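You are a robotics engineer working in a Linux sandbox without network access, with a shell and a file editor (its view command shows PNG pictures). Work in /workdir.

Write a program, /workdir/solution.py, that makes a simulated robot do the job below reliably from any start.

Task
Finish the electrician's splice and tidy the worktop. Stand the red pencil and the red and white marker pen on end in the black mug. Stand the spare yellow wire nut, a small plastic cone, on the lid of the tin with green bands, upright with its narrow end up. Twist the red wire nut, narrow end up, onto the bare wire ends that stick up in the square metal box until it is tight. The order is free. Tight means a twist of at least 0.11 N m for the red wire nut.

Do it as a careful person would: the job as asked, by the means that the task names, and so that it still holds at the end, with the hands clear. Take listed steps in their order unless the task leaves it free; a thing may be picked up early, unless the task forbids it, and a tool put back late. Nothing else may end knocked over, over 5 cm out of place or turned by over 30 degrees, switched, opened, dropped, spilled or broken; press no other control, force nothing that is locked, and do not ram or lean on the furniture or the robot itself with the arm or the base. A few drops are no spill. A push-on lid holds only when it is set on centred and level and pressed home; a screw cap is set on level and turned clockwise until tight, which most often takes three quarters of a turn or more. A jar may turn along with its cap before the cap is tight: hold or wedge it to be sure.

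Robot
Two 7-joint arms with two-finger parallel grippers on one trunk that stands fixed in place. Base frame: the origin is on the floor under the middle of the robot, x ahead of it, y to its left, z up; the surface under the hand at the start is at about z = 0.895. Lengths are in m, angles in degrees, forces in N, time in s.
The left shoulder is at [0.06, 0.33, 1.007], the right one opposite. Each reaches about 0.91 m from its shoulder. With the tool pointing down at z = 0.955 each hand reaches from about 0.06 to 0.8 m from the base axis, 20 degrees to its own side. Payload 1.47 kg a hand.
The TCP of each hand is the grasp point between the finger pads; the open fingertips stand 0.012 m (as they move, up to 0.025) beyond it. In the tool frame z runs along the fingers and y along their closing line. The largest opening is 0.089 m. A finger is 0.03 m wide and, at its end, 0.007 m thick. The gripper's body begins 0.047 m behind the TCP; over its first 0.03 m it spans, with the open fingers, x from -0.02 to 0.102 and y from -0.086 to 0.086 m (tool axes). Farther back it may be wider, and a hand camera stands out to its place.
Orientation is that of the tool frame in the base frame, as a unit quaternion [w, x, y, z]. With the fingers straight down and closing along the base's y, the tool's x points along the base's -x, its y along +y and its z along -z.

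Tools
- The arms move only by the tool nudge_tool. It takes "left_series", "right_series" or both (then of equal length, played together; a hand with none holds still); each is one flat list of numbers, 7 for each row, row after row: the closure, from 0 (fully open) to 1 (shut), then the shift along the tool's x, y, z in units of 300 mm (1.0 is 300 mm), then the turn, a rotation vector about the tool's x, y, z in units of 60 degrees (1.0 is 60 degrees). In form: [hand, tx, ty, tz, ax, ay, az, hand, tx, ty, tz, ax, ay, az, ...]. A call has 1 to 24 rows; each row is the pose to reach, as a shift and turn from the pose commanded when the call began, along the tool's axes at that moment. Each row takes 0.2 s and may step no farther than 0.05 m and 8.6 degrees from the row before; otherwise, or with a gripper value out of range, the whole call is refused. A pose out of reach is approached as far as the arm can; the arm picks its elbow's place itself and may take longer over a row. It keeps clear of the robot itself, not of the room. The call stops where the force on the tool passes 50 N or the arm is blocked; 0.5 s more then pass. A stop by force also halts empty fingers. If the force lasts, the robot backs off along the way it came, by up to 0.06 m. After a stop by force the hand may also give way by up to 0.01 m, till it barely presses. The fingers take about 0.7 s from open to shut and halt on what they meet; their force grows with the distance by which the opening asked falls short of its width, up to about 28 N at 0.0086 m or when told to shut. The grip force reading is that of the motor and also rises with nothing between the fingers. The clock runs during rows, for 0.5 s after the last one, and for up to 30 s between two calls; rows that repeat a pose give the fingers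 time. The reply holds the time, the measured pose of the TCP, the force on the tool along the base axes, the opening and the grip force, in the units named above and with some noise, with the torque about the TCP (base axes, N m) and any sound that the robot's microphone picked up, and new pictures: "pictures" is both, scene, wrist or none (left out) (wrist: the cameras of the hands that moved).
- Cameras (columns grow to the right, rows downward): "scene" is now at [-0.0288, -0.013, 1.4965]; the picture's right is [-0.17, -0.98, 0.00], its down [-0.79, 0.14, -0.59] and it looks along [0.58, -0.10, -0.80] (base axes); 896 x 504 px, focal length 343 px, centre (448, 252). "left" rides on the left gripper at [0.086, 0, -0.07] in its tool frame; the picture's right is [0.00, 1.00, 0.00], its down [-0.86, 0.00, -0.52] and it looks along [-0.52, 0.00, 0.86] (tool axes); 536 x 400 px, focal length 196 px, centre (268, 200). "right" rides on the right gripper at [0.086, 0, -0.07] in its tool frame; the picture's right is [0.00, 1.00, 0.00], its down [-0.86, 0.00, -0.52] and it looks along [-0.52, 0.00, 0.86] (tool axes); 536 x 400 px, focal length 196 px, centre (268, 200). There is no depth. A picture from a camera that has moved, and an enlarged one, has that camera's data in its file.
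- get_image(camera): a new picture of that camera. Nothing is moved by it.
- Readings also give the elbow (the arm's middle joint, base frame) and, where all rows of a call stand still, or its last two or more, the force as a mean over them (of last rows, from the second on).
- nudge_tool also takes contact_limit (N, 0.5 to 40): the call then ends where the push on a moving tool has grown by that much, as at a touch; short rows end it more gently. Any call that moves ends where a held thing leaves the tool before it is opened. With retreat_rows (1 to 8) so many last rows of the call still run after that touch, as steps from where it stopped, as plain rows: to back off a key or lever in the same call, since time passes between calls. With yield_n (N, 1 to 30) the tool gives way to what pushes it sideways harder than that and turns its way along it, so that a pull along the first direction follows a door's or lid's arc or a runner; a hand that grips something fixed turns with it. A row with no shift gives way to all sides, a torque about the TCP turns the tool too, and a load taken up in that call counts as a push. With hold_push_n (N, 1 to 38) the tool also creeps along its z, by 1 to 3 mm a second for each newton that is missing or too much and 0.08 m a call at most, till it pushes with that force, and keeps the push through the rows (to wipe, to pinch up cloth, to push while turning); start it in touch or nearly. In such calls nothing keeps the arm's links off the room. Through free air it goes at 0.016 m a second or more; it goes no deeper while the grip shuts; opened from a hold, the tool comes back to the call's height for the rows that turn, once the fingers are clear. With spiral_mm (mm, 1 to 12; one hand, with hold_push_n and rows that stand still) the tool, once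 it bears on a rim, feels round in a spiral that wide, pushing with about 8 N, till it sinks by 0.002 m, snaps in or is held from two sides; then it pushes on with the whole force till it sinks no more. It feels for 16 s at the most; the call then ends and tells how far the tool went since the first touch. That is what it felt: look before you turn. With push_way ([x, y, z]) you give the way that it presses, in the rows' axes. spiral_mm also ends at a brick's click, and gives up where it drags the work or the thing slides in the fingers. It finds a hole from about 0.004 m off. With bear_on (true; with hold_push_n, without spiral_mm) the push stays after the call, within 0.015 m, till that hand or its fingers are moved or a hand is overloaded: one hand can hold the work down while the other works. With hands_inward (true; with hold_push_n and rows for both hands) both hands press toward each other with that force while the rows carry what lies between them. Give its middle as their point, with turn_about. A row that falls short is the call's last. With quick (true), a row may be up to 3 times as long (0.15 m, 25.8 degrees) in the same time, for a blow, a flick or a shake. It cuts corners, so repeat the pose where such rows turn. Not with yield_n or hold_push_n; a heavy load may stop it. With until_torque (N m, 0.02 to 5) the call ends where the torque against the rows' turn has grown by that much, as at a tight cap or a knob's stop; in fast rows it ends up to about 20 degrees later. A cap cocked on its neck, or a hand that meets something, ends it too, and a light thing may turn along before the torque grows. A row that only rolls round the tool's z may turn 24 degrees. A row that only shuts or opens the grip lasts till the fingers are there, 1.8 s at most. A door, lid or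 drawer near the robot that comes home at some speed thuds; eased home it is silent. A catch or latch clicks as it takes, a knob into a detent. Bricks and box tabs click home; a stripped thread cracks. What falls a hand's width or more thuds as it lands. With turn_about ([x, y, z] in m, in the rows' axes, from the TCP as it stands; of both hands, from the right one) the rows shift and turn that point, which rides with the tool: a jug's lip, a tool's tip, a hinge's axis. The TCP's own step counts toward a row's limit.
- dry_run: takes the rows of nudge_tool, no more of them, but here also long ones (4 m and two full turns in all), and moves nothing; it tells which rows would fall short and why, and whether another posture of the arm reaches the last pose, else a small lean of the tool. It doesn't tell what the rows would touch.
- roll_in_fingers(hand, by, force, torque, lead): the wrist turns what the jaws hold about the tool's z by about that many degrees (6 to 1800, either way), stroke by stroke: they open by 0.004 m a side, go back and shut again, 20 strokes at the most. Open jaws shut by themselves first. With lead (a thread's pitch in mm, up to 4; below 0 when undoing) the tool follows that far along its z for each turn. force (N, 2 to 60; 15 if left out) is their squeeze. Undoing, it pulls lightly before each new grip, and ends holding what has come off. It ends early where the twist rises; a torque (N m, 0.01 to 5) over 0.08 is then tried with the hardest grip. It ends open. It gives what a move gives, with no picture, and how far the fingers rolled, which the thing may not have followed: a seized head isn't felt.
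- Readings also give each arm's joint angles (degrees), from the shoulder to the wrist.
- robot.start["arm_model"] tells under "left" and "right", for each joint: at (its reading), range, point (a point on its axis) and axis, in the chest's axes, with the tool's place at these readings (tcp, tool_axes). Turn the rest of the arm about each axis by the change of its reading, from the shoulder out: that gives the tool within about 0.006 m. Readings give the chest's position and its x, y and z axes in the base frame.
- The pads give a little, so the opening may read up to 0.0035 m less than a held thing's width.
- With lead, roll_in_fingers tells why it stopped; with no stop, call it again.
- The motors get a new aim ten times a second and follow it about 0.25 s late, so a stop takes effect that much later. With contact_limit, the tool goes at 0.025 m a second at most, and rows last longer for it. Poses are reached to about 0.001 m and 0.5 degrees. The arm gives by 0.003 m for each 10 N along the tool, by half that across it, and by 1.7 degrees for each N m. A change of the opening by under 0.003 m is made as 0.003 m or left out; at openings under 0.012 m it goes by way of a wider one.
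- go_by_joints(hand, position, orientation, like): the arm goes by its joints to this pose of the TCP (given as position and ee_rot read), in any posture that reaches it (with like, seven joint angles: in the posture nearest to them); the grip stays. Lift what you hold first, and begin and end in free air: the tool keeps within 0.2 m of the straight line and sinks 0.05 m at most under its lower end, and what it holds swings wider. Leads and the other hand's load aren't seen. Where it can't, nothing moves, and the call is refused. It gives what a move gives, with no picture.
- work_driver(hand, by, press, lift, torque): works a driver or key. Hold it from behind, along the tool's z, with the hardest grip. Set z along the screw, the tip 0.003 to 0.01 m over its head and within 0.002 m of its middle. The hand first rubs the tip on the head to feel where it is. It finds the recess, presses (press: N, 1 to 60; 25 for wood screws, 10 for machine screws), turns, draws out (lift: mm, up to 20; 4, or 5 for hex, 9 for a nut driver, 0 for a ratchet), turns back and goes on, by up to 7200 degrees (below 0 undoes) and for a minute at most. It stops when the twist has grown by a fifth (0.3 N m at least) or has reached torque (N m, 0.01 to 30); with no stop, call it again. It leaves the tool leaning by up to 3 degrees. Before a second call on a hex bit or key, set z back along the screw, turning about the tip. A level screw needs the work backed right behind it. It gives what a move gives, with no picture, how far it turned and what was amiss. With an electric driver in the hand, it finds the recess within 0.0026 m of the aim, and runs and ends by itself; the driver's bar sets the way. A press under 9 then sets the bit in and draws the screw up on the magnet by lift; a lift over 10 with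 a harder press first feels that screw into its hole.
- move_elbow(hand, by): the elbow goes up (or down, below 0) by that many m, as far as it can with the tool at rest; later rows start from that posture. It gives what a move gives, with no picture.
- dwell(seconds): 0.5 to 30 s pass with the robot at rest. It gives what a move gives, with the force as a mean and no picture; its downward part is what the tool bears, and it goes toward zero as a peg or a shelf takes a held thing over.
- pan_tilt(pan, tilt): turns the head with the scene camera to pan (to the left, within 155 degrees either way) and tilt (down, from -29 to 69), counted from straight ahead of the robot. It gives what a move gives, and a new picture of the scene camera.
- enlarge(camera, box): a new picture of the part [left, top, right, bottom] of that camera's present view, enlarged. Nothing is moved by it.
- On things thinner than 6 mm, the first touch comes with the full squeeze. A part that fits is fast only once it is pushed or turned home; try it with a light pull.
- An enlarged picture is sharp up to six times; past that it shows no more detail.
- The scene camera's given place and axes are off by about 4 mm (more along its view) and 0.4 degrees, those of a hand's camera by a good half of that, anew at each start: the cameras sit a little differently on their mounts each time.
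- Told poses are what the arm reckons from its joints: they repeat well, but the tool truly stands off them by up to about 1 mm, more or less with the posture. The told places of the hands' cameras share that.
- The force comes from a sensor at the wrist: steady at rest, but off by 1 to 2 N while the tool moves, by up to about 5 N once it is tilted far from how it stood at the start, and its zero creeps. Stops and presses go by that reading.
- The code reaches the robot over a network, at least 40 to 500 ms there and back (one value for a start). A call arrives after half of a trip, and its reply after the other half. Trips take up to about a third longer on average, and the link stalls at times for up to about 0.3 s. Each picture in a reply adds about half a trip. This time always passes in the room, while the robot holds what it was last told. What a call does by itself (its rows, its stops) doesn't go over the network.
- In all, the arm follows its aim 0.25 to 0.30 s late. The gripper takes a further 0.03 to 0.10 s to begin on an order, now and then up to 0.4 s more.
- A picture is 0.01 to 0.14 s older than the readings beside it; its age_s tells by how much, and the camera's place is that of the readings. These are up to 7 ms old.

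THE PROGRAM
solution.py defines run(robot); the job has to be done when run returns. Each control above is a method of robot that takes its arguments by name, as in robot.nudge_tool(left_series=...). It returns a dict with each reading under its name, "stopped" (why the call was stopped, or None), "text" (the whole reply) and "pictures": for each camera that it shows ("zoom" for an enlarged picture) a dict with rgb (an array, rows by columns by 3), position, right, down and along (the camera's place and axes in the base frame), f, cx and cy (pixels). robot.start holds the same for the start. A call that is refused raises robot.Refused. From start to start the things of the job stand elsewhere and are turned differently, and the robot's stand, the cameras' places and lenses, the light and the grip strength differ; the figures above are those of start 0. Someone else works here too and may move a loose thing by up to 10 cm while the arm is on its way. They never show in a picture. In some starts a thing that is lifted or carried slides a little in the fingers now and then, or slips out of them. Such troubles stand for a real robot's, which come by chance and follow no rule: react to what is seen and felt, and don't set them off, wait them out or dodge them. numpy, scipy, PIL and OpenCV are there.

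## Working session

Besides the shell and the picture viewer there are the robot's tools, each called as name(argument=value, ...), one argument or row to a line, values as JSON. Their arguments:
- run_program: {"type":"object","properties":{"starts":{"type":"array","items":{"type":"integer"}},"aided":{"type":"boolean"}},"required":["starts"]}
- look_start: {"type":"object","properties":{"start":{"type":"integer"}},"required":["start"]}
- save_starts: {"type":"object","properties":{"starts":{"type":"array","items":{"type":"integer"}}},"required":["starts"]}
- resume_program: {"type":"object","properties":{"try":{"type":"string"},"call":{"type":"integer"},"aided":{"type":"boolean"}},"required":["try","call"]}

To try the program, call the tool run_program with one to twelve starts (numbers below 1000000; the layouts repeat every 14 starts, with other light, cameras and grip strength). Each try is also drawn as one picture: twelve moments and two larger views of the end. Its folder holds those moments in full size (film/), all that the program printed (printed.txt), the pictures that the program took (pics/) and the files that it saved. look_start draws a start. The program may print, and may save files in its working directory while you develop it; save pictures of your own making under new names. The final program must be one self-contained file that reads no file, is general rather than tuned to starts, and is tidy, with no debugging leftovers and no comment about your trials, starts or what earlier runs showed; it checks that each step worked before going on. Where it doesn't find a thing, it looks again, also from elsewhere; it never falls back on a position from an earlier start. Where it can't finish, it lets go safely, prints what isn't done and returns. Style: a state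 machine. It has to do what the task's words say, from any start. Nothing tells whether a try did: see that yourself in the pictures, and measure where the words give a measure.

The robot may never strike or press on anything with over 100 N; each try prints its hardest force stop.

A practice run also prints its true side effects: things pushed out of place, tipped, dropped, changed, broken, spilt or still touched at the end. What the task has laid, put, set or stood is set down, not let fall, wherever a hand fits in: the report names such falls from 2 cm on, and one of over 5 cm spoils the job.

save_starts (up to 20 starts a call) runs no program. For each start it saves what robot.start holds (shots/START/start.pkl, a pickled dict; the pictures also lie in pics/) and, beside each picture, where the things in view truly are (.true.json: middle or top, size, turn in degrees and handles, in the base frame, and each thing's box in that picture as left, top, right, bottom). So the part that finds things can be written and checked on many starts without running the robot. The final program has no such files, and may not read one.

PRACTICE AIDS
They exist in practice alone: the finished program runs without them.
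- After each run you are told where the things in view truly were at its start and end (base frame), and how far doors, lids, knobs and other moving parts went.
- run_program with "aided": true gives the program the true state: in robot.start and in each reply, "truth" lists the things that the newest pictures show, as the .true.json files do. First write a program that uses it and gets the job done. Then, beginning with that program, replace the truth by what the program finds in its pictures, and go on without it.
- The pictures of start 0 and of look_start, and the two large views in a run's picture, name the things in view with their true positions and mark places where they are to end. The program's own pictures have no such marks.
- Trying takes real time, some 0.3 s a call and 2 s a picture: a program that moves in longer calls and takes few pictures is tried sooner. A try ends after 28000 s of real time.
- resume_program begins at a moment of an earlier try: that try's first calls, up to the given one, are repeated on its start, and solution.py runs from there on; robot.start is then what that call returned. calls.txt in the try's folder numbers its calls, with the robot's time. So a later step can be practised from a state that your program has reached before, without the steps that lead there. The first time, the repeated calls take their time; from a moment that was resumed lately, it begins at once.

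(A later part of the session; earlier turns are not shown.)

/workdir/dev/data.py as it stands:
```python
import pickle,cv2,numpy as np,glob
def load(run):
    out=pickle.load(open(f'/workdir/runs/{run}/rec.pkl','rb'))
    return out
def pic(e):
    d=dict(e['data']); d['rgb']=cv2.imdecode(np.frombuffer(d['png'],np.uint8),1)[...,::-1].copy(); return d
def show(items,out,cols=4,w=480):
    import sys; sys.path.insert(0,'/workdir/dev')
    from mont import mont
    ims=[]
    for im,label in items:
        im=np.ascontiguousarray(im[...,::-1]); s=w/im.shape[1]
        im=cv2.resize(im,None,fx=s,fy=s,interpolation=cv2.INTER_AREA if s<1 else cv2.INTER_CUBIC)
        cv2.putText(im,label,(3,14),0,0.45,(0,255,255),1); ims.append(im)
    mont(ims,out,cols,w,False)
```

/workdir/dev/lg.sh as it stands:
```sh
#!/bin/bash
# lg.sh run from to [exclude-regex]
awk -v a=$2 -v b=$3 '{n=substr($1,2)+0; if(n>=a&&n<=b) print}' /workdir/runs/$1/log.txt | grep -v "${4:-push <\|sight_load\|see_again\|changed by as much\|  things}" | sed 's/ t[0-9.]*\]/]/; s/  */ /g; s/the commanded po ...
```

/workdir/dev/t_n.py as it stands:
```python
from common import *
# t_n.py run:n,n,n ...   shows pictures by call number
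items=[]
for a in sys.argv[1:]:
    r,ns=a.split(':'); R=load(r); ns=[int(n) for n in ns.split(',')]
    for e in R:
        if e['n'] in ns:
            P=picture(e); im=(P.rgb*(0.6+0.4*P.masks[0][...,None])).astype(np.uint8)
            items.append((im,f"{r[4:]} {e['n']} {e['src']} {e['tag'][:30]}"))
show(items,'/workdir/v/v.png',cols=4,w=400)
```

```bash
cd /workdir/dev; python3 sm.py 019 900; grep -n "DROPPED yellow" ../runs/019_start56/log.txt
```

```text
019_start56 [701 t848.1 35:SOUND thud; 36:it is no longer in the fingers; 66:set_down red nut left; 176:SOUND thud; 177:it is no longer in the fingers; 223:the fingers did not shut on it; 270:the force on the tool passed its limit at ; 323:the force on the tool changed by as much a; 372:the force on the tool passed its limit at ; 417:set_down yellow nut right; 419:SOUND thud; 419:the held thing left the tool; the commande; 464:set_down yellow nut right; 498:set_down yellow nut right; 500:SOUND thud; 500:the held thing left the tool; the commande; 501:MOVED yellow nut 13; 531:set_down yellow nut right; 572:set_down yellow nut left; 574:SOUND thud; 574:the held thing left the tool; the commande; 575:MOVED yellow nut 697; 575:SOUND thud; 621:miss; 630:miss; 634:miss; 638:miss; 643:miss; 652:miss; 664:miss; 668:miss; 671:miss; 675:miss; 679:miss; 683:miss; 689:miss; 692:miss; 692:the yellow nut is nowhere to be see
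019_start57 [510 t716.8 37:it is no longer in the fingers; 83:MOVED red nut 65; 88:the fingers did not shut on it; 110:MOVED tin 37; 111:MOVED tin 31; 123:miss; 127:miss; 130:miss; 136:miss; 149:miss; 153:miss; 159:miss; 163:miss; 168:miss; 175:miss; 186:miss; 190:miss; 194:miss; 194:the red nut is nowhere to be seen; 226:miss; 229:miss; 238:miss; 244:miss; 248:miss; 254:miss; 257:miss; 260:miss; 271:miss; 275:miss; 286:miss; 289:miss; 298:miss; 302:miss; 302:the red nut is nowhere to be seen; 330:SOUND thud; 331:it is no longer in the fingers; 378:set_down yellow nut right; 413:set_down yellow nut right; 421:MOVED yellow nut 12; 449:set_down yellow nut right
019_start58 [366 t537.8 38:SOUND thud; 40:it is no longer in the fingers; 79:set_down red nut right; 180:MOVED yellow nut 99; 181:the yellow nut is no longer where it was; 212:SOUND thud; 213:it is no longer in the fingers; 271:set_down yellow nut left; 307:set_down yellow nut left
019_start59 [356 t483.3 44:MOVED pencil 13; 44:SOUND thud; 45:it is no longer in the fingers; 74:set_down red nut left; 116:MOVED red nut 6; 117:set_down red nut right; 238:SOUND thud; 239:it is no longer in the fingers; 290:MOVED yellow nut 4; 291:set_down yellow nut left
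019_start60 [546 t628.8 38:SOUND thud; 39:it is no longer in the fingers; 76:SOUND thud; 76:the held thing left the tool; the commande; 77:SOUND thud; 112:miss; 118:miss; 127:miss; 130:miss; 135:miss; 138:miss; 143:miss; 146:miss; 152:miss; 155:miss; 162:miss; 165:miss; 173:miss; 176:miss; 176:the red nut is nowhere to be seen; 209:miss; 214:miss; 223:miss; 226:miss; 230:miss; 233:miss; 238:miss; 241:miss; 247:miss; 250:miss; 259:miss; 262:miss; 271:miss; 274:miss; 274:the red nut is nowhere to be seen; 307:SOUND thud; 308:it is no longer in the fingers; 343:set_down yellow nut left; 377:set_down yellow nut left; 417:MOVED yellow nut 5; 435:it is not seen in its place; 466:set_down yellow nut left; 497:MOVED yellow nut 62; 498:the yellow nut is no longer where it was
019_start61 [456 t592.5 40:SOUND thud; 41:it is no longer in the fingers; 77:miss; 80:miss; 89:miss; 106:set_down red nut left; 142:set_down red nut left; 151:MOVED red nut 8; 181:set_down red nut right; 298:it is no longer in the fingers; 327:the fingers did not shut on it; 360:set_down yellow nut left; 395:set_down yellow nut left
019_start62 [682 t1059.4 41:it is no longer in the fingers; 88:MOVED marker 80; 95:set_down red nut right; 126:the place is out of the right hand's reach; 159:set_down red nut right; 191:MOVED red nut 5; 192:set_down red nut right; 234:set_down red nut left; 277:SOUND thud; 277:the held thing left the tool; the commande; 310:set_down red nut right; 359:SOUND thud; 359:the held thing left the tool; the commande; 380:the red nut is no longer where it was; 400:the red nut is no longer where it was; 420:the red nut is no longer where it was; 456:it is no longer in the fingers; 477:no hand can take it where it lies; the oth; 496:no hand can take it where it lies; the oth; 516:no hand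 can take it where it lies; the oth; 535:no hand can take it where it lies; the oth; 555:no hand can take it where it lies; the oth; 574:no hand can take it where it lies; the oth; 594:no hand can take it where it lies; the oth; 614:no ha
019_start63 [404 t525.5 42:SOUND thud; 43:it is no longer in the fingers; 78:set_down red nut right; 79:edge; 80:edge; 117:set_down red nut right; 242:it is no longer in the fingers; 297:set_down yellow nut right; 298:edge; 301:edge; 343:set_down yellow nut left
93:[177 t255.1] DROPPED yellow nut
```

```bash
cd /workdir/dev; W=200 ./lg.sh 019_start56 200 480 'push <\|changed by as much\|  things\|fit <\|carried at' | head -90
```

```text
[206] look_down <tin [ 0.63 -0.481 0.895] ax [1. 0. 0.] s0.96 err [ 0. -6.]>
[207] look_at_place None
[211] look_down <yellow nut [ 0.562 -0.405 0.901] ax [ 0.67 0.73 -0.12] s0.59 err [ 4.9 -3.3]>
[212] grasp (right, <pose [ 0.557 -0.401 0.918] yaw 138 tilt 0>, 3.8544, True)
[212] STATE approach yellow nut right q [ -8 -20 0 122 0 62 0]
[217] see_again <yellow nut [ 0.557 -0.401 0.901] ax [ 0.86 0.49 -0.12] s0.66 err [-0.1 0.8]>
[219] STATE grip yellow nut right q [ -22 6 15 111 -2 64 -126]
[221] feel True foot None <pose [ 0.554 -0.394 0.918] yaw 120 tilt -0>
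[223] TROUBLE the fingers did not shut on it
[223] STATE recover yellow nut right q [ -22 8 15 116 -2 56 -125]
[224] STATE survey yellow nut right q [ -22 6 15 111 -2 63 -126]
[232] STATE locate yellow nut right q [-51 -18 -5 92 -1 105 -65]
[236] look_down <tin [ 0.631 -0.479 0.895] ax [1. 0. 0.] s0.95 err [ 1. -4.]>
[240] look_down <tin [ 0.631 -0.48 0.895] ax [1. 0. 0.] s0.96 err [ 1. -5.]>
[248] look_down <tin [ 0.634 -0.472 0.895] ax [1. 0. 0.] s0.73 err [4. 3.]>
[256] look_down <tin [ 0.63 -0.481 0.895] ax [1. 0. 0.] s0.96 err [ 0. -6.]>
[257] look_at_place None
[261] look_down <yellow nut [ 0.563 -0.404 0.901] ax [ 0.55 0.83 -0.12] s0.58 err [ 4.1 -2.8]>
[262] grasp (right, <pose [ 0.566 -0.4 0.921] yaw 236 tilt 55>, 2.3240, True)
[262] STATE approach yellow nut right q [ -8 -20 0 122 0 63 0]
[267] see_again <yellow nut [ 0.558 -0.401 0.901] ax [ 0.85 0.52 -0.12] s0.73 err [-1.1 0.2]>
[270] stopped nudge_tool stopped in row 2 (right hand): the force on the tool passed its limit at 66 N (the re
[270] TROUBLE the right hand was stopped: stopped in row 2 (right hand): the force on the tool passed its limit at 66 N (the readings are from after the stop); 
[270] STATE recover yellow nut right q [ 16 53 -23 45 -16 124 142]
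[271] STATE survey yellow nut right q [ 14 56 -24 37 -17 130 138]
[281] STATE locate yellow nut right q [-51 -18 -4 93 -1 105 -66]
[284] look_down <tin [ 0.634 -0.475 0.895] ax [1. 0. 0.] s0.75 err [3. 2.]>
[292] look_down <tin [ 0.632 -0.482 0.895] ax [1. 0. 0.] s0.96 err [ 1. -5.]>
[300] look_down <tin [ 0.635 -0.473 0.895] ax [1. 0. 0.] s0.72 err [4. 4.]>
[309] look_down <tin [ 0.631 -0.483 0.895] ax [1. 0. 0.] s0.96 err [ 0. -6.]>
[310] look_at_place None
[314] look_down <yellow nut [ 0.56 -0.401 0.901] ax [ 0.85 0.51 -0.13] s0.55 err [1.1 0.5]>
[315] grasp (right, <pose [ 0.56 -0.401 0.918] yaw 121 tilt 0>, 5.1450, True)
[315] STATE approach yellow nut right q [ -8 -20 0 122 0 63 0]
[320] see_again <yellow nut [ 0.559 -0.401 0.901] ax [ 0.82 0.56 -0.13] s0.71 err [-0.3 -0.4]>
[322] STATE grip yellow nut right q [ -4 7 -4 109 1 64 -133]
[323] STATE recover yellow nut right q [ -4 8 -4 113 0 58 -133]
[324] STATE survey yellow nut right q [ -4 7 -4 109 1 64 -133]
[332] STATE locate yellow nut right q [-49 -18 -6 93 -2 105 -65]
[335] look_down <tin [ 0.634 -0.475 0.895] ax [1. 0. 0.] s0.77 err [3. 2.]>
[343] look_down <tin [ 0.633 -0.482 0.895] ax [1. 0. 0.] s0.96 err [ 2. -5.]>
[351] look_down <tin [ 0.635 -0.473 0.895] ax [1. 0. 0.] s0.73 err [4. 4.]>
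[359] look_down <tin [ 0.631 -0.482 0.895] ax [1. 0. 0.] s0.96 err [ 0. -5.]>
[360] look_at_place None
[364] look_down <yellow nut [ 0.563 -0.404 0.901] ax [ 0.52 0.84 -0.13] s0.57 err [ 4.2 -2.8]>
[365] grasp (right, <pose [ 0.566 -0.4 0.921] yaw 238 tilt 55>, 1.6123, True)
[365] STATE approach yellow nut right q [ -8 -20 0 122 0 63 0]
[370] see_again <yellow nut [ 0.558 -0.401 0.901] ax [ 0.86 0.49 -0.12] s0.73 err [-1. 0.2]>
[372] stopped go_by_joints stopped (right hand): the force on the tool passed its limit at 349 N (the readings a
[372] TROUBLE the right arm was stopped: stopped (right hand): the force on the tool passed its limit at 349 N (the readings are from after the stop); 
[372] STATE recover yellow nut right q [ 13 54 -18 43 -22 128 133]
[373] STATE survey yellow nut right q [ 13 56 -19 35 -22 132 130]
[382] STATE locate yellow nut right q [-51 -18 -4 93 -1 105 -66]
[385] look_down <tin [ 0.634 -0.476 0.895] ax [1. 0. 0.] s0.76 err [3. 2.]>
[389] look_down <tin [ 0.636 -0.475 0.895] ax [1. 0. 0.] s0.80 err [5. 3.]>
[393] look_down <tin [ 0.635 -0.475 0.895] ax [1. 0. 0.] s0.73 err [4. 3.]>
[401] look_down <tin [ 0.631 -0.484 0.895] ax [1. 0. 0.] s0.96 err [ 0. -6.]>
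[402] look_at_place None
[406] look_down <yellow nut [ 0.563 -0.405 0.901] ax [ 0.68 0.72 -0.13] s0.59 err [ 4.2 -3.6]>
[407] grasp (right, <pose [ 0.558 -0.4 0.918] yaw 136 tilt 0>, 3.6161, True)
[407] STATE approach yellow nut right q [ -8 -20 0 122 0 63 0]
[411] see_again <yellow nut [ 0.559 -0.401 0.901] ax [ 0.84 0.53 -0.12] s0.66 err [0.4 0.3]>
[413] STATE grip yellow nut right q [ -15 6 8 110 -1 64 -129]
[415] feel True foot None <pose [ 0.555 -0.395 0.918] yaw 122 tilt -0>
[417] STATE carry yellow nut right q [ -15 6 8 111 0 63 -130]
[417] STATE set_down yellow nut right q [ -15 6 8 111 0 63 -130]
[419] stopped go_by_joints stopped (right hand): the held thing left the tool; 
[419] SOUND thud
[419] TROUBLE the right arm was stopped: stopped (right hand): the held thing left the tool; 
[419] STATE recover yellow nut right q [ -5 6 12 94 0 80 -57]
[421] STATE survey yellow nut right q [ -5 6 12 90 0 84 -57]
[429] STATE locate yellow nut right q [-51 -18 -4 92 -1 105 -65]
[432] look_down <tin [ 0.634 -0.476 0.895] ax [1. 0. 0.] s0.76 err [3. 2.]>
[436] look_down <tin [ 0.636 -0.476 0.895] ax [1. 0. 0.] s0.80 err [5. 2.]>
[441] look_down <tin [ 0.635 -0.475 0.895] ax [1. 0. 0.] s0.73 err [4. 3.]>
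[449] look_down <tin [ 0.631 -0.484 0.895] ax [1. 0. 0.] s0.96 err [ 0. -6.]>
[450] look_at_place None
[454] look_down <yellow nut [ 0.632 -0.288 0.901] ax [ 0.6 0.79 -0.12] s0.80 err [ 2.9 -0.5]>
[455] grasp (right, <pose [ 0.631 -0.287 0.922] yaw -37 tilt 20>, 2.1654, True)
[455] STATE approach yellow nut right q [ 7 -8 -3 111 0 62 0]
[458] see_again <yellow nut [ 0.63 -0.288 0.901] ax [ 0.55 0.83 -0.12] s0.89 err [ 0.5 -1. ]>
[460] STATE grip yellow nut right q [ 8 9 0 111 -18 46 53]
[462] feel True foot None <pose [ 0.628 -0.287 0.922] yaw -34 tilt 20>
[464] STATE carry yellow nut right q [ 8 9 0 111 -18 46 53]
[464] STATE set_down yellow nut right q [ 8 9 0 111 -18 46 53]
[469] feel True foot [ 0.4824 -0.0647 0.9046] <pose [ 0.47 -0.061 0.924] yaw 70 tilt 20>
[471] STATE survey yellow nut right q [ 29 -6 0 128 19 44 -53]
[480] STATE locate yellow nut right q [-52 -18 -4 93 -1 105 -65]
```

```bash
cd /workdir/dev; X='push <\|changed by as much\|  things\|fit <\|<tin\|<box\|look_at_place\|STATE survey\|STATE locate\|STATE recover\|STATE carry\|STATE approach\|STATE grip'; W=170 ./lg.sh 019_start56 480 580 "$X"; echo; W=170 ./lg.sh 019_start60 38 80 "$X"; echo;  W=170 ./lg.sh 019_start62 40 425 "$X"
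```

```text
[488] look_down <yellow nut [ 0.473 -0.059 0.901] ax [-0.94 0.33 -0.12] s0.83 err [2.4 0.4]>
[489] grasp (right, <pose [ 0.469 -0.057 0.921] yaw -19 tilt 55>, 2.0680, True)
[493] see_again <yellow nut [ 0.474 -0.06 0.901] ax [-0.94 0.33 -0.12] s0.93 err [ 3. -1.2]>
[496] feel True foot None <pose [ 0.468 -0.058 0.922] yaw -19 tilt 55>
[498] STATE set_down yellow nut right q [ -4 -6 54 134 -68 50 117]
[499] carried at [ 0.497 -0.06 1.029] 
[500] stopped go_by_joints stopped (right hand): the held thing left the tool; 
[500] SOUND thud
[500] carried at [0.417 0.012 1.07 ] 
[500] TROUBLE the right arm was stopped: stopped (right hand): the held thing left the tool; 
[501] TRUTH moved yellow nut [0.374, -0.148, 0.909] -> [ 0.379 -0.159 0.903] -133.0 90 since 500
[519] look_down <yellow nut [ 0.381 -0.158 0.901] ax [ 0.72 -0.68 -0.12] s0.82 err [2.5 1. ]>
[520] grasp (right, <pose [ 0.385 -0.161 0.921] yaw 137 tilt 55>, 2.8187, True)
[525] see_again <yellow nut [ 0.378 -0.157 0.901] ax [ 0.72 -0.68 -0.12] s0.93 err [-1.1 1.6]>
[529] feel True foot None <pose [ 0.382 -0.161 0.922] yaw 137 tilt 55>
[531] STATE set_down yellow nut right q [ 9 7 -6 118 37 98 -144]
[532] carried at [ 0.381 -0.161 1.067] 
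[533] carried at [ 0.429 -0.07 1.076] 
[534] carried at [0.422 0.067 1.069] 
[535] carried at [0.422 0.067 0.969] 
[537] feel True foot [0.4102 0.0598 0.9029] <pose [0.422 0.067 0.924] yaw 30 tilt -22>
[557] look_down <yellow nut [0.426 0.077 0.901] ax [ 0.64 0.75 -0.12] s0.75 err [2.3 0.6]>
[561] grasp (left, <pose [0.43 0.08 0.921] yaw 229 tilt 55>, 0.8850, True)
[566] see_again <yellow nut [0.424 0.078 0.901] ax [ 0.64 0.75 -0.12] s0.90 err [0.3 1.5]>
[570] feel True foot None <pose [0.428 0.082 0.921] yaw 229 tilt 55>
[572] STATE set_down yellow nut left q [ 17 14 -6 111 46 92 -135]
[573] carried at [0.428 0.081 1.066] 
[574] stopped go_by_joints stopped (left hand): the held thing left the tool; 
[574] SOUND thud
[574] carried at [0.425 0.01 1.058] 
[574] TROUBLE the left arm was stopped: stopped (left hand): the held thing left the tool; 
[575] TRUTH moved yellow nut [0.306, -0.072, 0.687] -> [ 0.206 -0.193 0.008] -14.0 90 since 574
[575] SOUND thud

[38] SOUND thud
[39] DROPPED red nut
[39] TROUBLE it is no longer in the fingers
[56] look_down <red nut [0.575 0.089 0.908] ax [0. 0. 1.] s0.79 err [-0. 0.2]>
[57] grasp (left, <pose [0.575 0.089 0.924] yaw 270 tilt 0>, 0.0161, False)
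[60] see_again <red nut [0.576 0.09 0.908] ax [0. 0. 1.] s0.79 err [1. 1.]>
[64] see_again <red nut [0.576 0.089 0.908] ax [0. 0. 1.] s0.80 err [0.9 0.3]>
[64] sight_twice <red nut [0.576 0.09 0.908] ax [0. 0. 1.] s0.79 err [0.9 0.7]>
[74] STATE seat red nut left q [ 27 19 -2 92 1 69 -65]
[75] carried at [0.576 0.089 1.069] 
[76] stopped go_by_joints stopped (left hand): the held thing left the tool; 
[76] SOUND thud
[76] carried at [0.561 0.162 1.074] 
[76] TROUBLE the left arm was stopped: stopped (left hand): the held thing left the tool; 
[77] SOUND thud

[41] DROPPED red nut
[41] TROUBLE it is no longer in the fingers
[81] look_down <red nut [0.592 0.103 0.901] ax [-0.86 0.5 -0.13] s0.56 err [ 1.6 -0.4]>
[84] grasp (right, <pose [0.595 0.108 0.922] yaw 60 tilt 20>, 4.4931, True)
[88] TRUTH moved marker [0.643, 0.073, 0.904] -> [0.577 0.028 0.904] -151.0 0 since 87
[89] see_again <red nut [0.588 0.102 0.901] ax [-0.79 0.6 -0.13] s0.72 err [-2.5 -0.8]>
[93] feel True foot None <pose [0.591 0.107 0.922] yaw 53 tilt 20>
[95] STATE set_down red nut right q [ 38 29 1 84 6 48 -18]
[96] carried at [0.591 0.107 1.068] 
[97] carried at [0.472 0.005 1.069] 
[98] carried at [0.473 0.005 0.969] 
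[100] feel True foot [ 0.4818 -0.0042 0.9049] <pose [0.472 0.006 0.924] yaw 70 tilt 20>
[120] look_down <red nut [0.47 0.004 0.901] ax [-0.95 0.27 -0.13] s0.59 err [-0.7 1.9]>
[121] grasp (right, <pose [0.466 0.005 0.921] yaw -16 tilt 55>, 1.3102, True)
[126] see_again <red nut [0.472 0.004 0.901] ax [-0.98 0.15 -0.12] s0.69 err [1.2 2.4]>
[126] TROUBLE the place is out of the right hand's reach
[149] look_down <red nut [0.471 0.005 0.901] ax [-0.99 0.09 -0.13] s0.60 err [-0.4 3.3]>
[150] grasp (right, <pose [0.469 0.005 0.923] yaw -5 tilt 20>, 2.3523, True)
[153] see_again <red nut [0.469 0.005 0.901] ax [-0.99 0.09 -0.13] s0.61 err [-1.5 2.8]>
[157] feel True foot None <pose [0.468 0.005 0.923] yaw -5 tilt 20>
[159] STATE set_down red nut right q [ 34 2 10 119 -21 48 62]
[160] carried at [0.469 0.06 0.969] 
[162] feel True foot [0.4826 0.0623 0.904 ] <pose [0.468 0.06 0.924] yaw 10 tilt 20>
[182] look_down <red nut [0.471 0.058 0.901] ax [-0.99 0.08 -0.12] s0.59 err [ 0.2 -1.6]>
[183] grasp (right, <pose [0.469 0.059 0.923] yaw -5 tilt 45>, 0.4677, True)
[186] see_again <red nut [0.471 0.058 0.901] ax [-0.98 0.14 -0.12] s0.69 err [-0.4 -2.1]>
[190] feel True foot None <pose [0.468 0.058 0.923] yaw -8 tilt 45>
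[191] TRUTH moved red nut [0.471, 0.06, 0.903] -> [0.466 0.058 0.903] 81.0 90 since 190
[192] STATE set_down red nut right q [ 70 8 -16 119 -56 46 101]
[193] carried at [0.471 0.061 1.012] 
[194] carried at [0.468 0.058 1.069] 
[195] carried at [ 0.504 -0.028 1.062] 
[196] carried at [ 0.448 -0.046 1.069] 
[197] carried at [ 0.449 -0.046 0.969] 
[199] feel True foot [ 0.4396 -0.06 0.9045] <pose [ 0.448 -0.046 0.924] yaw 60 tilt -32>
[219] look_down <red nut [ 0.45 -0.039 0.901] ax [ 0.41 0.9 -0.13] s0.71 err [-0.9 1.4]>
[223] grasp (left, <pose [ 0.451 -0.036 0.923] yaw 245 tilt 45>, 0.2713, True)
[228] see_again <red nut [ 0.451 -0.038 0.901] ax [ 0.47 0.87 -0.13] s0.78 err [0.5 2.2]>
[232] feel True foot None <pose [ 0.453 -0.036 0.922] yaw 241 tilt 45>
[234] STATE set_down red nut left q [ 30 13 -4 109 50 70 -115]
[235] carried at [ 0.452 -0.035 1.067] 
[236] carried at [0.454 0.027 1.02 ] 
[237] carried at [0.522 0.076 1.068] 
[238] carried at [0.522 0.076 0.969] 
[240] feel True foot [0.5295 0.0898 0.9042] <pose [0.521 0.076 0.924] yaw 240 tilt -32>
[258] look_down <red nut [0.524 0.087 0.908] ax [0. 0. 1.] s0.80 err [ 1.3 -0.7]>
[259] grasp (left, <pose [0.524 0.087 0.924] yaw -15 tilt 0>, 0.0091, False)
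[262] see_again <red nut [0.523 0.088 0.908] ax [0. 0. 1.] s0.82 err [ 0.1 -0.1]>
[266] see_again <red nut [0.523 0.088 0.908] ax [0. 0. 1.] s0.83 err [ 0. -0.]>
[266] sight_twice <red nut [0.523 0.088 0.908] ax [0. 0. 1.] s0.80 err [ 0. -0.1]>
[275] STATE seat red nut left q [ 29 10 -2 104 0 66 12]
[276] carried at [0.523 0.089 1.069] 
[277] stopped go_by_joints stopped (left hand): the held thing left the tool; 
[277] SOUND thud
[277] carried at [0.586 0.129 1.072] 
[277] TROUBLE the left arm was stopped: stopped (left hand): the held thing left the tool; 
[295] look_down <red nut [0.686 0.052 0.901] ax [-0.99 0.06 -0.13] s0.84 err [1.5 0.3]>
[298] grasp (right, <pose [0.683 0.052 0.923] yaw -4 tilt 45>, 0.8819, True)
[304] see_again <red nut [0.684 0.053 0.901] ax [-0.99 0.06 -0.13] s0.89 err [-0.1 1.2]>
[308] feel True foot None <pose [0.682 0.054 0.923] yaw -3 tilt 45>
[310] STATE set_down red nut right q [ 43 32 -8 87 -47 33 75]
[311] carried at [0.681 0.054 1.108] 
[312] carried at [ 0.626 -0.06 1.066] 
[313] carried at [ 0.494 -0.102 1.109] 
[314] carried at [ 0.516 -0.09 0.97 ] 
[316] feel True foot [ 0.5003 -0.09 0.9048] <pose [ 0.516 -0.09 0.924] yaw -0 tilt -32>
[335] look_down <red nut [ 0.502 -0.083 0.908] ax [0. 0. 1.] s0.78 err [0.3 1.3]>
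[338] grasp (left, <pose [ 0.502 -0.083 0.924] yaw -30 tilt 0>, 0.0066, False)
[344] see_again <red nut [ 0.503 -0.085 0.908] ax [0. 0. 1.] s0.96 err [ 0.7 -0.9]>
[348] see_again <red nut [ 0.503 -0.084 0.908] ax [0. 0. 1.] s0.96 err [ 0.8 -0.5]>
[348] sight_twice <red nut [ 0.503 -0.085 0.908] ax [0. 0. 1.] s0.78 err [ 0.8 -0.7]>
[357] STATE seat red nut left q [44 27 0 80 0 73 13]
[358] carried at [ 0.503 -0.085 1.069] 
[359] stopped go_by_joints stopped (left hand): the held thing left the tool; 
[359] SOUND thud
[359] carried at [0.643 0.164 1.07 ] 
[359] TROUBLE the left arm was stopped: stopped (left hand): the held thing left the tool; 
[376] look_down <red nut [0.659 0.25 0.908] ax [0. 0. 1.] s0.84 err [ 1.5 -0.2]>
[377] grasp (left, <pose [0.66 0.25 0.924] yaw 0 tilt 0>, 9.5973, False)
[380] TROUBLE the red nut is no longer where it was
[396] look_down <red nut [0.659 0.25 0.908] ax [0. 0. 1.] s0.84 err [1.3 0. ]>
[397] grasp (left, <pose [0.659 0.25 0.924] yaw 75 tilt 0>, 7.6035, False)
[400] TROUBLE the red nut is no longer where it was
[416] look_down <red nut [0.659 0.251 0.908] ax [0. 0. 1.] s0.84 err [1. 0.5]>
[417] grasp (left, <pose [0.659 0.251 0.924] yaw -75 tilt 0>, 7.4034, False)
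[420] TROUBLE the red nut is no longer where it was
```

```bash
cd /workdir/dev; X='push <\|changed by as much\|  things\|fit <\|<tin\|<box\|look_at_place\|STATE survey\|STATE locate\|STATE recover\|STATE carry\|STATE approach\|STATE grip\|carried at'; W=170 ./lg.sh 019_start60 305 546 "$X"; echo; W=170 ./lg.sh 019_start57 36 125 "$X"; echo;  W=170 ./lg.sh 019_start57 330 510 "$X"; echo;  W=170 ./lg.sh 019_start61 40 200 "$X"
```

```text
[307] SOUND thud
[308] DROPPED yellow nut
[308] TROUBLE it is no longer in the fingers
[327] look_down <yellow nut [ 0.581 -0.002 0.901] ax [-0.27 0.95 -0.13] s0.59 err [ 3. -0.1]>
[331] grasp (left, <pose [0.58 0.003 0.921] yaw -74 tilt 55>, 0.9611, True)
[336] see_again <yellow nut [ 0.582 -0.003 0.901] ax [-0.39 0.91 -0.12] s0.69 err [ 3.9 -0.6]>
[341] feel True foot None <pose [0.58 0.002 0.921] yaw -67 tilt 55>
[343] STATE set_down yellow nut left q [ -7 13 36 118 78 26 -108]
[349] feel True foot [ 0.5 -0.0004 0.9025] <pose [0.512 0.007 0.924] yaw 30 tilt -22>
[367] look_down <yellow nut [ 0.489 -0.012 0.901] ax [-0.47 -0.87 -0.13] s0.61 err [-1.4 0.4]>
[368] grasp (left, <pose [ 0.489 -0.01 0.923] yaw 242 tilt 20>, 2.3593, True)
[371] see_again <yellow nut [ 0.491 -0.012 0.901] ax [-0.71 -0.69 -0.12] s0.64 err [1.2 0. ]>
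[375] feel True foot None <pose [ 0.492 -0.011 0.923] yaw 224 tilt 20>
[377] STATE set_down yellow nut left q [ 26 19 6 93 18 74 -111]
[381] feel True foot [0.5125 0.0642 0.9037] <pose [0.502 0.06 0.924] yaw 200 tilt 20>
[401] look_down <yellow nut [0.507 0.056 0.908] ax [0. 0. 1.] s0.57 err [ 7.6 -2.8]>
[404] grasp (right, <pose [0.507 0.056 0.924] yaw 0 tilt 0>, 0.0099, False)
[410] see_again <yellow nut [0.504 0.056 0.908] ax [0. 0. 1.] s0.66 err [ 5.1 -3.5]>
[417] TRUTH moved yellow nut [0.499, 0.059, 0.903] -> [0.495 0.056 0.903] 90.0 90 since 416
[418] STATE set_on_tin yellow nut right q [36 23 6 86 -2 71 42]
[421] TRUTH in hand yellow nut [-9.1 -0.3 5.2] tilt 90 thought 90 w 0.0159
[421] find right ()
[422] TRUTH in hand yellow nut [-9.1 -0.3 5.2] tilt 90 thought 90 w 0.0159
[422] confirm_place True
[424] feel True foot [ 0.5523 -0.1334 1.0146] <pose [ 0.552 -0.134 1.044] yaw 15 tilt -0>
[425] TRUTH in hand yellow nut [-8.7 0.3 4.6] tilt 90 thought 90 w 0.0159
[425] find right ()
[426] TRUTH in hand yellow nut [-8.7 0.3 4.6] tilt 90 thought 90 w 0.0159
[426] confirm_place True
[428] STATE check yellow nut right q [25 10 -4 84 1 85 6]
[435] TROUBLE it is not seen in its place
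[455] grasp (left, <pose [ 0.544 -0.141 1.042] yaw 24 tilt 55>, 8.9790, True)
[460] see_again <yellow nut [ 0.546 -0.133 1.021] ax [-0.88 -0.45 -0.11] s0.57 err [2.3 2.6]>
[464] feel True foot None <pose [ 0.542 -0.136 1.041] yaw 27 tilt 55>
[466] STATE set_down yellow nut left q [ 61 34 0 66 -56 83 97]
[472] feel True foot [ 0.5598 -0.0005 0.902 ] <pose [0.572 0.007 0.924] yaw 30 tilt -21>
[490] look_down <yellow nut [ 0.559 -0.005 0.908] ax [0. 0. 1.] s0.77 err [-0.5 0.8]>
[493] grasp (right, <pose [ 0.559 -0.005 0.924] yaw 60 tilt 0>, 0.0000, False)
[497] TRUTH moved yellow nut [0.56, -0.006, 0.908] -> [0.619 0.013 0.908] 129.0 0 since 496
[498] TROUBLE the yellow nut is no longer where it was
[517] look_down <yellow nut [0.62 0.013 0.908] ax [0. 0. 1.] s0.80 err [1.4 0.4]>
[518] grasp (right, <pose [0.62 0.013 0.924] yaw 0 tilt 0>, 0.0122, False)
[521] see_again <yellow nut [0.621 0.012 0.908] ax [0. 0. 1.] s0.84 err [ 1.7 -1.1]>
[529] STATE set_on_tin yellow nut right q [34 40 -4 59 3 81 30]
[532] TRUTH in hand yellow nut [-2.5 0.2 0.1] tilt 0 thought 90 w 0.0151
[532] find right ()
[533] TRUTH in hand yellow nut [-2.2 -0.7 0.1] tilt 0 thought 90 w 0.0151
[533] confirm_place True
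[535] feel True foot [ 0.5543 -0.133 1.0149] <pose [ 0.554 -0.133 1.044] yaw 15 tilt -0>
[536] TRUTH in hand yellow nut [-2.3 -0.6 -0.1] tilt 0 thought 90 w 0.0151
[536] find right ()
[537] TRUTH in hand yellow nut [-2.3 -0.6 -0.1] tilt 0 thought 90 w 0.0151
[537] confirm_place True
[539] STATE check yellow nut right q [25 11 -4 83 1 86 6]
[545] STATE finish yellow nut right q [ -25 -18 2 131 53 75 -108]
[546] STATE report yellow nut right q [-50 -18 -5 92 -1 105 -66]

[37] DROPPED red nut
[37] TROUBLE it is no longer in the fingers
[54] look_down <red nut [0.52 0.098 0.908] ax [0. 0. 1.] s0.87 err [0.7 0.3]>
[55] grasp (left, <pose [0.52 0.098 0.924] yaw 75 tilt 0>, 0.9308, False)
[58] see_again <red nut [0.522 0.101 0.908] ax [0. 0. 1.] s0.70 err [3.5 3.2]>
[62] see_again <red nut [0.516 0.095 0.908] ax [0. 0. 1.] s0.71 err [-3.1 -2.7]>
[62] sight_twice <red nut [0.519 0.098 0.908] ax [0. 0. 1.] s0.87 err [0.2 0.3]>
[70] STATE seat red nut left q [ 28 8 -1 106 0 65 102]
[73] TRUTH in hand red nut [-0.7 0.3 0.1] tilt 179 thought 90 w 0.016
[73] see_again <wire [0.625 0.171 0.962] ax [0. 0. 1.] s0.87 err [3.2 2.9]>
[75] TRUTH in hand red nut [-0.7 -0. -0.1] tilt 179 thought 90 w 0.016
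[75] see_again <wire [0.625 0.171 0.962] ax [0. 0. 1.] s0.85 err [3. 3.2]>
[80] feel True foot [0.6254 0.1709 0.9561] <pose [0.626 0.171 0.985] yaw 74 tilt 0>
[80] STATE twist red nut left q [16 23 0 84 0 74 90]
[83] TRUTH moved red nut [0.629, 0.17, 0.968] -> [0.614 0.186 0.907] -52.0 90 since 82
[88] TROUBLE the fingers did not shut on it
[110] TRUTH moved tin [0.566, -0.014, 0.955] -> [0.548 0.018 0.955] 96.0 0 since 109
[111] TRUTH moved tin [0.548, 0.018, 0.955] -> [0.533 0.045 0.955] 97.0 0 since 110
[123] look_down None

[330] SOUND thud
[331] DROPPED yellow nut
[331] TROUBLE it is no longer in the fingers
[364] look_down <yellow nut [ 0.613 -0.075 0.901] ax [-0.79 0.6 -0.13] s0.66 err [ 1.7 -4.1]>
[367] grasp (right, <pose [ 0.612 -0.076 0.922] yaw 53 tilt 20>, 2.6245, True)
[372] see_again <yellow nut [ 0.609 -0.073 0.901] ax [-0.79 0.6 -0.13] s0.84 err [-1.6 -2.1]>
[376] feel True foot None <pose [ 0.609 -0.074 0.922] yaw 53 tilt 20>
[378] STATE set_down yellow nut right q [ 21 14 2 105 14 44 -39]
[383] feel True foot [ 0.4532 -0.0601 0.905 ] <pose [ 0.44 -0.061 0.924] yaw 90 tilt 20>
[401] look_down <yellow nut [ 0.439 -0.06 0.901] ax [-0.99 -0.02 -0.13] s0.61 err [-2.5 -2.4]>
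[402] grasp (right, <pose [ 0.434 -0.06 0.921] yaw 1 tilt 55>, 1.3417, True)
[407] see_again <yellow nut [ 0.439 -0.058 0.901] ax [-0.99 -0.08 -0.13] s0.67 err [-1.9 -0.2]>
[411] feel True foot None <pose [ 0.435 -0.059 0.921] yaw 5 tilt 55>
[413] STATE set_down yellow nut right q [ 32 -18 11 149 -87 28 114]
[419] feel True foot [ 0.4998 -0.0901 0.9026] <pose [ 0.512 -0.097 0.924] yaw -30 tilt -22>
[421] TRUTH moved yellow nut [0.512, -0.09, 0.91] -> [ 0.519 -0.097 0.903] -100.0 90 since 420
[437] look_down <yellow nut [ 0.517 -0.099 0.901] ax [ 0.98 -0.17 -0.13] s0.71 err [-2.5 -1.9]>
[438] grasp (right, <pose [ 0.519 -0.099 0.923] yaw 170 tilt 45>, 0.8835, True)
[443] see_again <yellow nut [ 0.521 -0.096 0.901] ax [ 0.98 -0.17 -0.13] s0.79 err [2.2 0.6]>
[447] feel True foot None <pose [ 0.524 -0.096 0.923] yaw 170 tilt 45>
[449] STATE set_down yellow nut right q [ 13 50 7 47 18 122 -146]
[455] feel True foot [ 0.4407 -0.1199 0.9052] <pose [ 0.457 -0.12 0.925] yaw 0 tilt -33>
[473] look_down <yellow nut [ 0.442 -0.122 0.908] ax [0. 0. 1.] s0.76 err [-2.1 -2.4]>
[476] grasp (left, <pose [ 0.442 -0.122 0.924] yaw -60 tilt 0>, 0.0096, False)
[482] see_again <yellow nut [ 0.445 -0.124 0.908] ax [0. 0. 1.] s0.73 err [ 1. -4.4]>
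[490] STATE set_on_tin yellow nut left q [45 25 6 84 -3 72 -8]
[494] TRUTH in hand yellow nut [-4.5 -0.3 -0.2] tilt 1 thought 90 w 0.0151
[494] find left ()
[495] TRUTH in hand yellow nut [-4.5 -0.3 -0.2] tilt 1 thought 90 w 0.0151
[495] confirm_place True
[497] feel True foot [0.532 0.0428 1.0148] <pose [0.532 0.043 1.044] yaw -15 tilt 0>
[498] TRUTH in hand yellow nut [-5.1 0.2 -0.2] tilt 0 thought 90 w 0.0151
[498] find left ()
[499] TRUTH in hand yellow nut [-4.1 -0.1 -0.2] tilt 0 thought 90 w 0.0151
[499] confirm_place True
[501] STATE check yellow nut left q [33 16 -3 76 1 88 16]
[508] STATE finish yellow nut left q [ 1 -16 -10 129 51 71 -105]
[510] STATE report yellow nut left q [-51 -18 -4 93 -1 105 -65]

[40] SOUND thud
[41] DROPPED red nut
[41] TROUBLE it is no longer in the fingers
[77] look_down None
[80] look_down None
[89] look_down None
[93] look_down <red nut [0.589 0.222 0.901] ax [-0.27 -0.95 -0.12] s0.70 err [ 1.1 -1.4]>
[96] look_down <red nut [0.589 0.222 0.901] ax [-0.24 -0.96 -0.12] s0.66 err [ 1.1 -0.6]>
[97] grasp (left, <pose [0.595 0.221 0.922] yaw -14 tilt 20>, 4.9965, True)
[100] see_again <red nut [0.588 0.223 0.901] ax [-0.12 -0.99 -0.12] s0.71 err [0.2 0.1]>
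[104] feel True foot None <pose [0.594 0.222 0.922] yaw -7 tilt 20>
[106] STATE set_down red nut left q [ 8 2 4 122 -3 37 7]
[111] feel True foot [0.5428 0.0026 0.905 ] <pose [ 0.531 -0.006 0.924] yaw -80 tilt 20>
[131] look_down <red nut [ 0.531 -0. 0.901] ax [-0.98 -0.14 -0.13] s0.65 err [ 1.6 -1.3]>
[132] grasp (left, <pose [ 0.528 -0.001 0.923] yaw 8 tilt 45>, 0.3122, True)
[136] see_again <red nut [0.531 0.001 0.901] ax [-0.98 -0.14 -0.13] s0.71 err [ 2.2 -0.2]>
[140] feel True foot None <pose [0.529 0. 0.924] yaw 8 tilt 45>
[142] STATE set_down red nut left q [ 54 6 -11 121 -60 38 96]
[149] feel True foot [0.5302 0.0598 0.905 ] <pose [0.544 0.068 0.924] yaw 30 tilt -32>
[151] TRUTH moved red nut [0.538, 0.061, 0.91] -> [0.538 0.057 0.903] 44.0 90 since 150
[167] look_down <red nut [0.54 0.056 0.901] ax [ 0.69 -0.71 -0.13] s0.81 err [ 1.7 -1.3]>
[170] grasp (right, <pose [0.543 0.052 0.921] yaw 134 tilt 55>, 0.4489, True)
[175] see_again <red nut [0.537 0.055 0.901] ax [ 0.69 -0.71 -0.13] s0.91 err [-0.8 -1.9]>
[179] feel True foot None <pose [0.541 0.051 0.921] yaw 134 tilt 55>
[181] STATE set_down red nut right q [ 14 46 11 64 42 94 -117]
[187] feel True foot [ 0.5298 -0.0598 0.9025] <pose [ 0.544 -0.06 0.924] yaw -0 tilt -22>
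```

```bash
cd /workdir/dev; python3 t_n.py 019_start57:54,58,62,73 019_start60:401,410,421,490 019_start62:376,380,258,262; grep -n "TRUTH\|red" ../runs/019_start62/log.txt | tail -3; python3 - <<'E'
from common import *
for r,ns in (('019_start62',(376,)),('019_start57',(54,)),('019_start60',(401,))):
    for e in load(r):
        if e['n'] in ns: print(r,e['n'],{k:(v.get('centre'),v['yaw'],v.get('tilt')) for k,v in e['truth'].items() if 'nut' in k})
E
```

```text
304:[643 t1003.1]   things <tin [ 0.523 -0.306  0.895] ax [1. 0. 0.] s0.95 err [-2. -1.]> <mug [0.46  0.3   0.895] ax [ 0.97 -0.26  0.  ] s0.84 err [0.9 5.1]> <box [0.656 0.195 0.895] ax [ 1. -0.  0.] s0.65 err [5.9 4.9]> <marker [0.579 0.031 0.904] ax [-0.88 -0.48  0.  ] s0.93 err [2.2 3. ]> <pencil [ 0.613 -0.18   0.899] ax [-1.    0.03  0.  ] s0.85 err [9.8 0.6]> <red nut [0.672 0.26  0.901] ax [-0.95 -0.27 -0.13] s0.70 err [14.   9.8]> <yellow nut [ 0.583 -0.246  0.901] ax [ 0.44 -0.89 -0.13] s0.80 err [0.8 1.8]>
312:[662 t1032.1]   things <tin [ 0.523 -0.307  0.895] ax [1. 0. 0.] s0.95 err [-2. -2.]> <mug [0.461 0.301 0.895] ax [ 0.96 -0.28  0.  ] s0.85 err [1.6 6. ]> <box [0.656 0.195 0.895] ax [1. 0. 0.] s0.65 err [6. 5.]> <marker [0.579 0.031 0.904] ax [-0.88 -0.48  0.  ] s0.93 err [2.2 2.6]> <pencil [ 0.613 -0.181  0.899] ax [-1.    0.03  0.  ] s0.84 err [9.9 0.4]> <red nut [0.672 0.26  0.901] ax [-0.95 -0.27 -0.13] s0.74 err [14.1  9.6]> <yellow nut [ 0.583 -0.247  0.901] ax [ 0.45 -0.88 -0.13] s0.80 err [1.  1.1]>
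320:[682 t1059.4]   things <tin [ 0.523 -0.306  0.895] ax [1. 0. 0.] s0.95 err [-2. -1.]> <mug [0.461 0.301 0.895] ax [ 0.96 -0.28  0.  ] s0.84 err [1.8 6.5]> <box [0.653 0.196 0.895] ax [1.   0.04 0.  ] s0.65 err [2.9 5.8]> <marker [0.579 0.031 0.904] ax [-0.88 -0.48  0.  ] s0.92 err [2.1 2.9]> <pencil [ 0.613 -0.18   0.899] ax [-1.    0.03  0.  ] s0.85 err [9.8 0.7]> <red nut [0.672 0.26  0.901] ax [-0.96 -0.24 -0.13] s0.73 err [14.1 10.1]> <yellow nut [ 0.583 -0.247  0.901] ax [ 0.44 -0.89 -0.13] s0.81 err [1.1 1.5]>
019_start62 376 {'yellow nut': ([0.658, -0.287, 0.908], 122.0, 0), 'red nut': ([0.658, 0.25, 0.908], 162.0, 180)}
019_start57 54 {'yellow nut': ([0.603, -0.109, 0.908], -98.0, 0), 'red nut': ([0.519, 0.098, 0.908], 135.0, 180)}
019_start60 401 {'yellow nut': ([0.499, 0.059, 0.903], 110.0, 90), 'red nut': ([0.575, 0.089, 1.053], 171.0, 0)}
```

View /workdir/v/v.png

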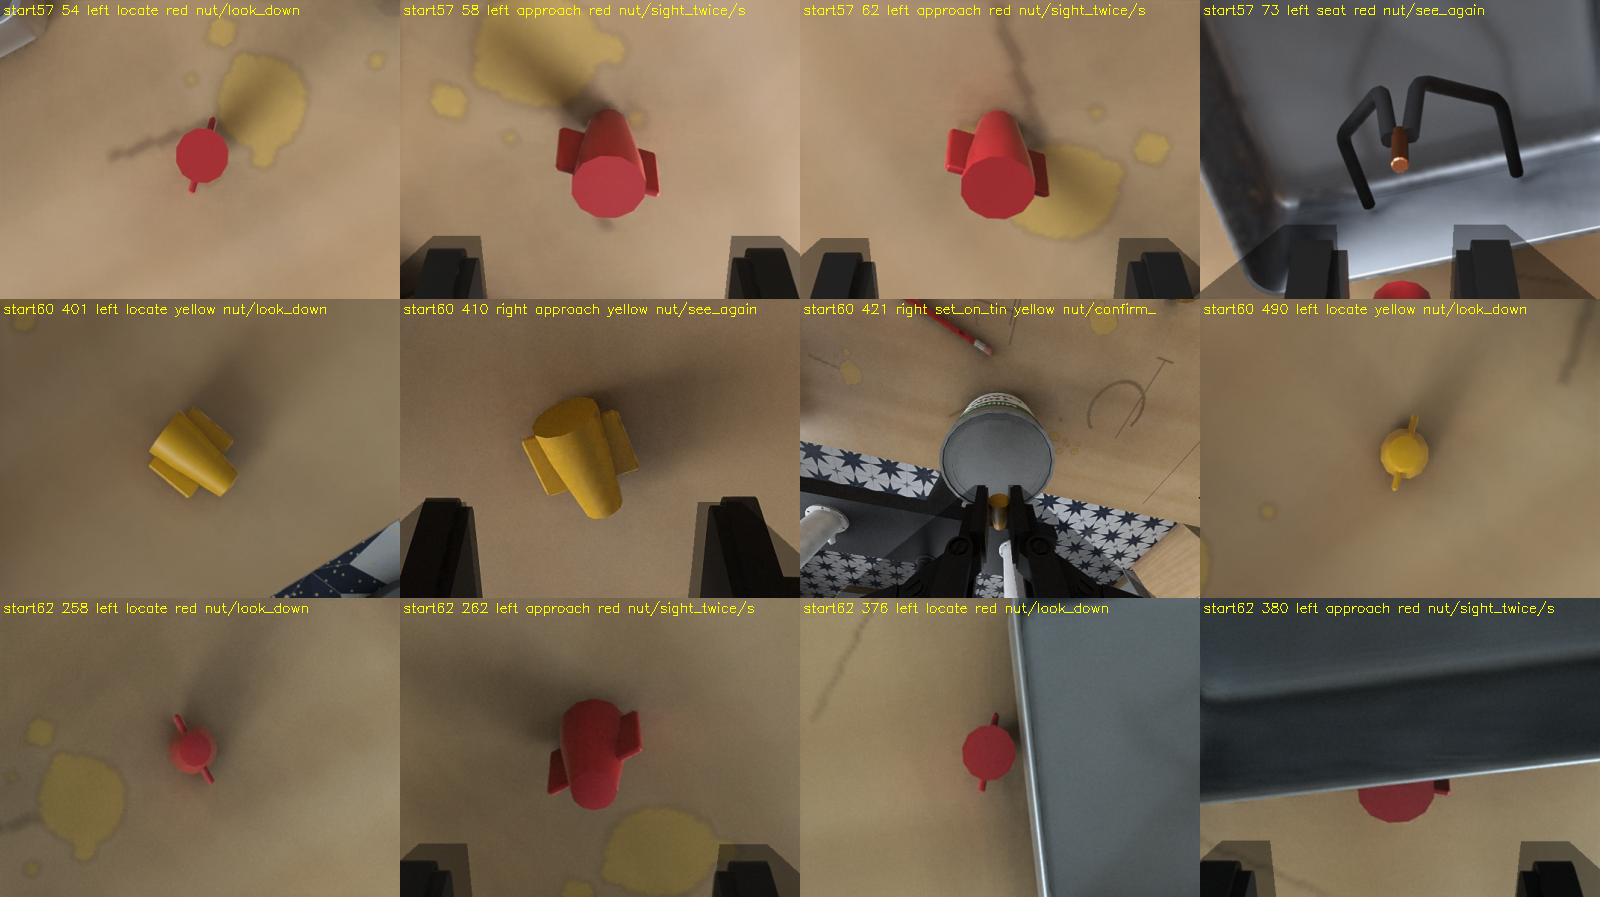

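```bash
cd /workdir/dev; cat common.py; ls ../shots | head -40 | tr '\n' ' '; python3 - <<'E'
from common import *
import glob,collections,json
seen=collections.Counter()
for d in sorted(glob.glob('/workdir/runs/019_start*')):
    for e in load(d.split('/')[-1]):
        for k,v in e['truth'].items():
            if 'nut' in k and v['at']==e['n'] and v['centre'][2]<0.912: seen[(k,v['centre'][2],v['tilt'])]+=1
print(sorted(seen.items()))
names=collections.defaultdict(list)
for f in glob.glob('/workdir/shots/*/**/*.true.json',recursive=True):
    T=json.load(open(f)); T=T if isinstance(T,list) else T.get('things',T)
    for t in T:
        c=t.get('centre',t.get('top')); names[t['name']].append((*c,*t.get('size',[0,0,0])))
for n,v in names.items(): v=np.array(v); print(n,len(v),v[:,:3].min(0),v[:,:3].max(0),v[0,3:])
E
```

```text
import sys,time; sys.path.insert(0,'/workdir/dev')
from data import *
import copy
for f in ('p1_geometry','p2_vision'): exec(open(f'/workdir/dev/{f}.py').read())
np.set_printoptions(precision=1,suppress=True,linewidth=200)
def true_thing(name,t):
    c=np.array(t.get('centre',t.get('top')),float)
    if name in PENS: return Thing(name,c,heading(t['yaw'])*np.cos(np.radians(t['tilt']))+UP*np.sin(np.radians(t['tilt'])))
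    if name in NUTS: return Thing(name,c)
    return Thing(name,at_height(c,TABLE),heading(t['yaw']))
def draw(P,things):
    im=P.rgb.copy()
    for t in things:
        for sh,pts in painted_parts(t):
            cv2.polylines(im,[cv2.convexHull(np.round((P.project(pts)-.5)*16).astype(np.int32))],True,(0,255,255),1,cv2.LINE_AA,4)
    return im
RUNS=[1,2,3,6,7,8,9,10,11,12]
def picture(e,mask=True):
    P=Picture.of(pic(e)); r=e['read']
    if mask and e['src'] in('left','right') and e['cam']!='scene':
        side=e['src']; pose=Pose(np.array(r[side+'_position']),Rotation.from_quat(np.roll(r[side+'_ee_rot'],-1)).as_matrix())
        if np.linalg.norm(P.position-pose.position)<0.15: P=P.behind([pose.to_base(p) for p in hand_screens(round(r[side+'_width'],3))])
    return P
0 1 10 11 12 13 14 15 16 17 18 19 2 3 4 5 6 7 8 9 [(('red nut', 0.903, 90), 125), (('red nut', 0.907, 90), 136), (('red nut', 0.908, 0), 158), (('red nut', 0.908, 180), 28), (('yellow nut', 0.008, 90), 77), (('yellow nut', 0.903, 90), 530), (('yellow nut', 0.908, 0), 1000)]
pencil 60 [ 0.4 -0.3  0.9] [0.7 0.2 0.9] [0.2 0.  0. ]
mug2 60 [0.5 0.3 0.9] [0.7 0.5 0.9] [0.1 0.1]
marker pen 60 [0.5 0.1 0.9] [0.7 0.5 0.9] [0.1 0.  0. ]
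yellow wire nut 60 [ 0.4 -0.4  0.9] [0.7 0.  0.9] [0. 0. 0.]
enamel tin 60 [ 0.5 -0.5  1. ] [ 0.6 -0.   1. ] [0.1 0.1 0.1]
junction box 60 [0.5 0.  0.9] [0.7 0.4 0.9] [0.1 0.1 0.1]
red wire nut 60 [0.5 0.1 0.9] [0.6 0.1 0.9] [0. 0. 0.]
spare mug 36 [0.5 0.2 0.9] [0.6 0.5 0.9] [0.1 0.1 0.1]
long driver bit 30 [ 0.6 -0.1  0.9] [ 0.7 -0.1  0.9] [0.1 0.  0. ]
brass knob 21 [ 0.7 -0.3  0.9] [ 0.7 -0.2  0.9] [0. 0. 0.]
```

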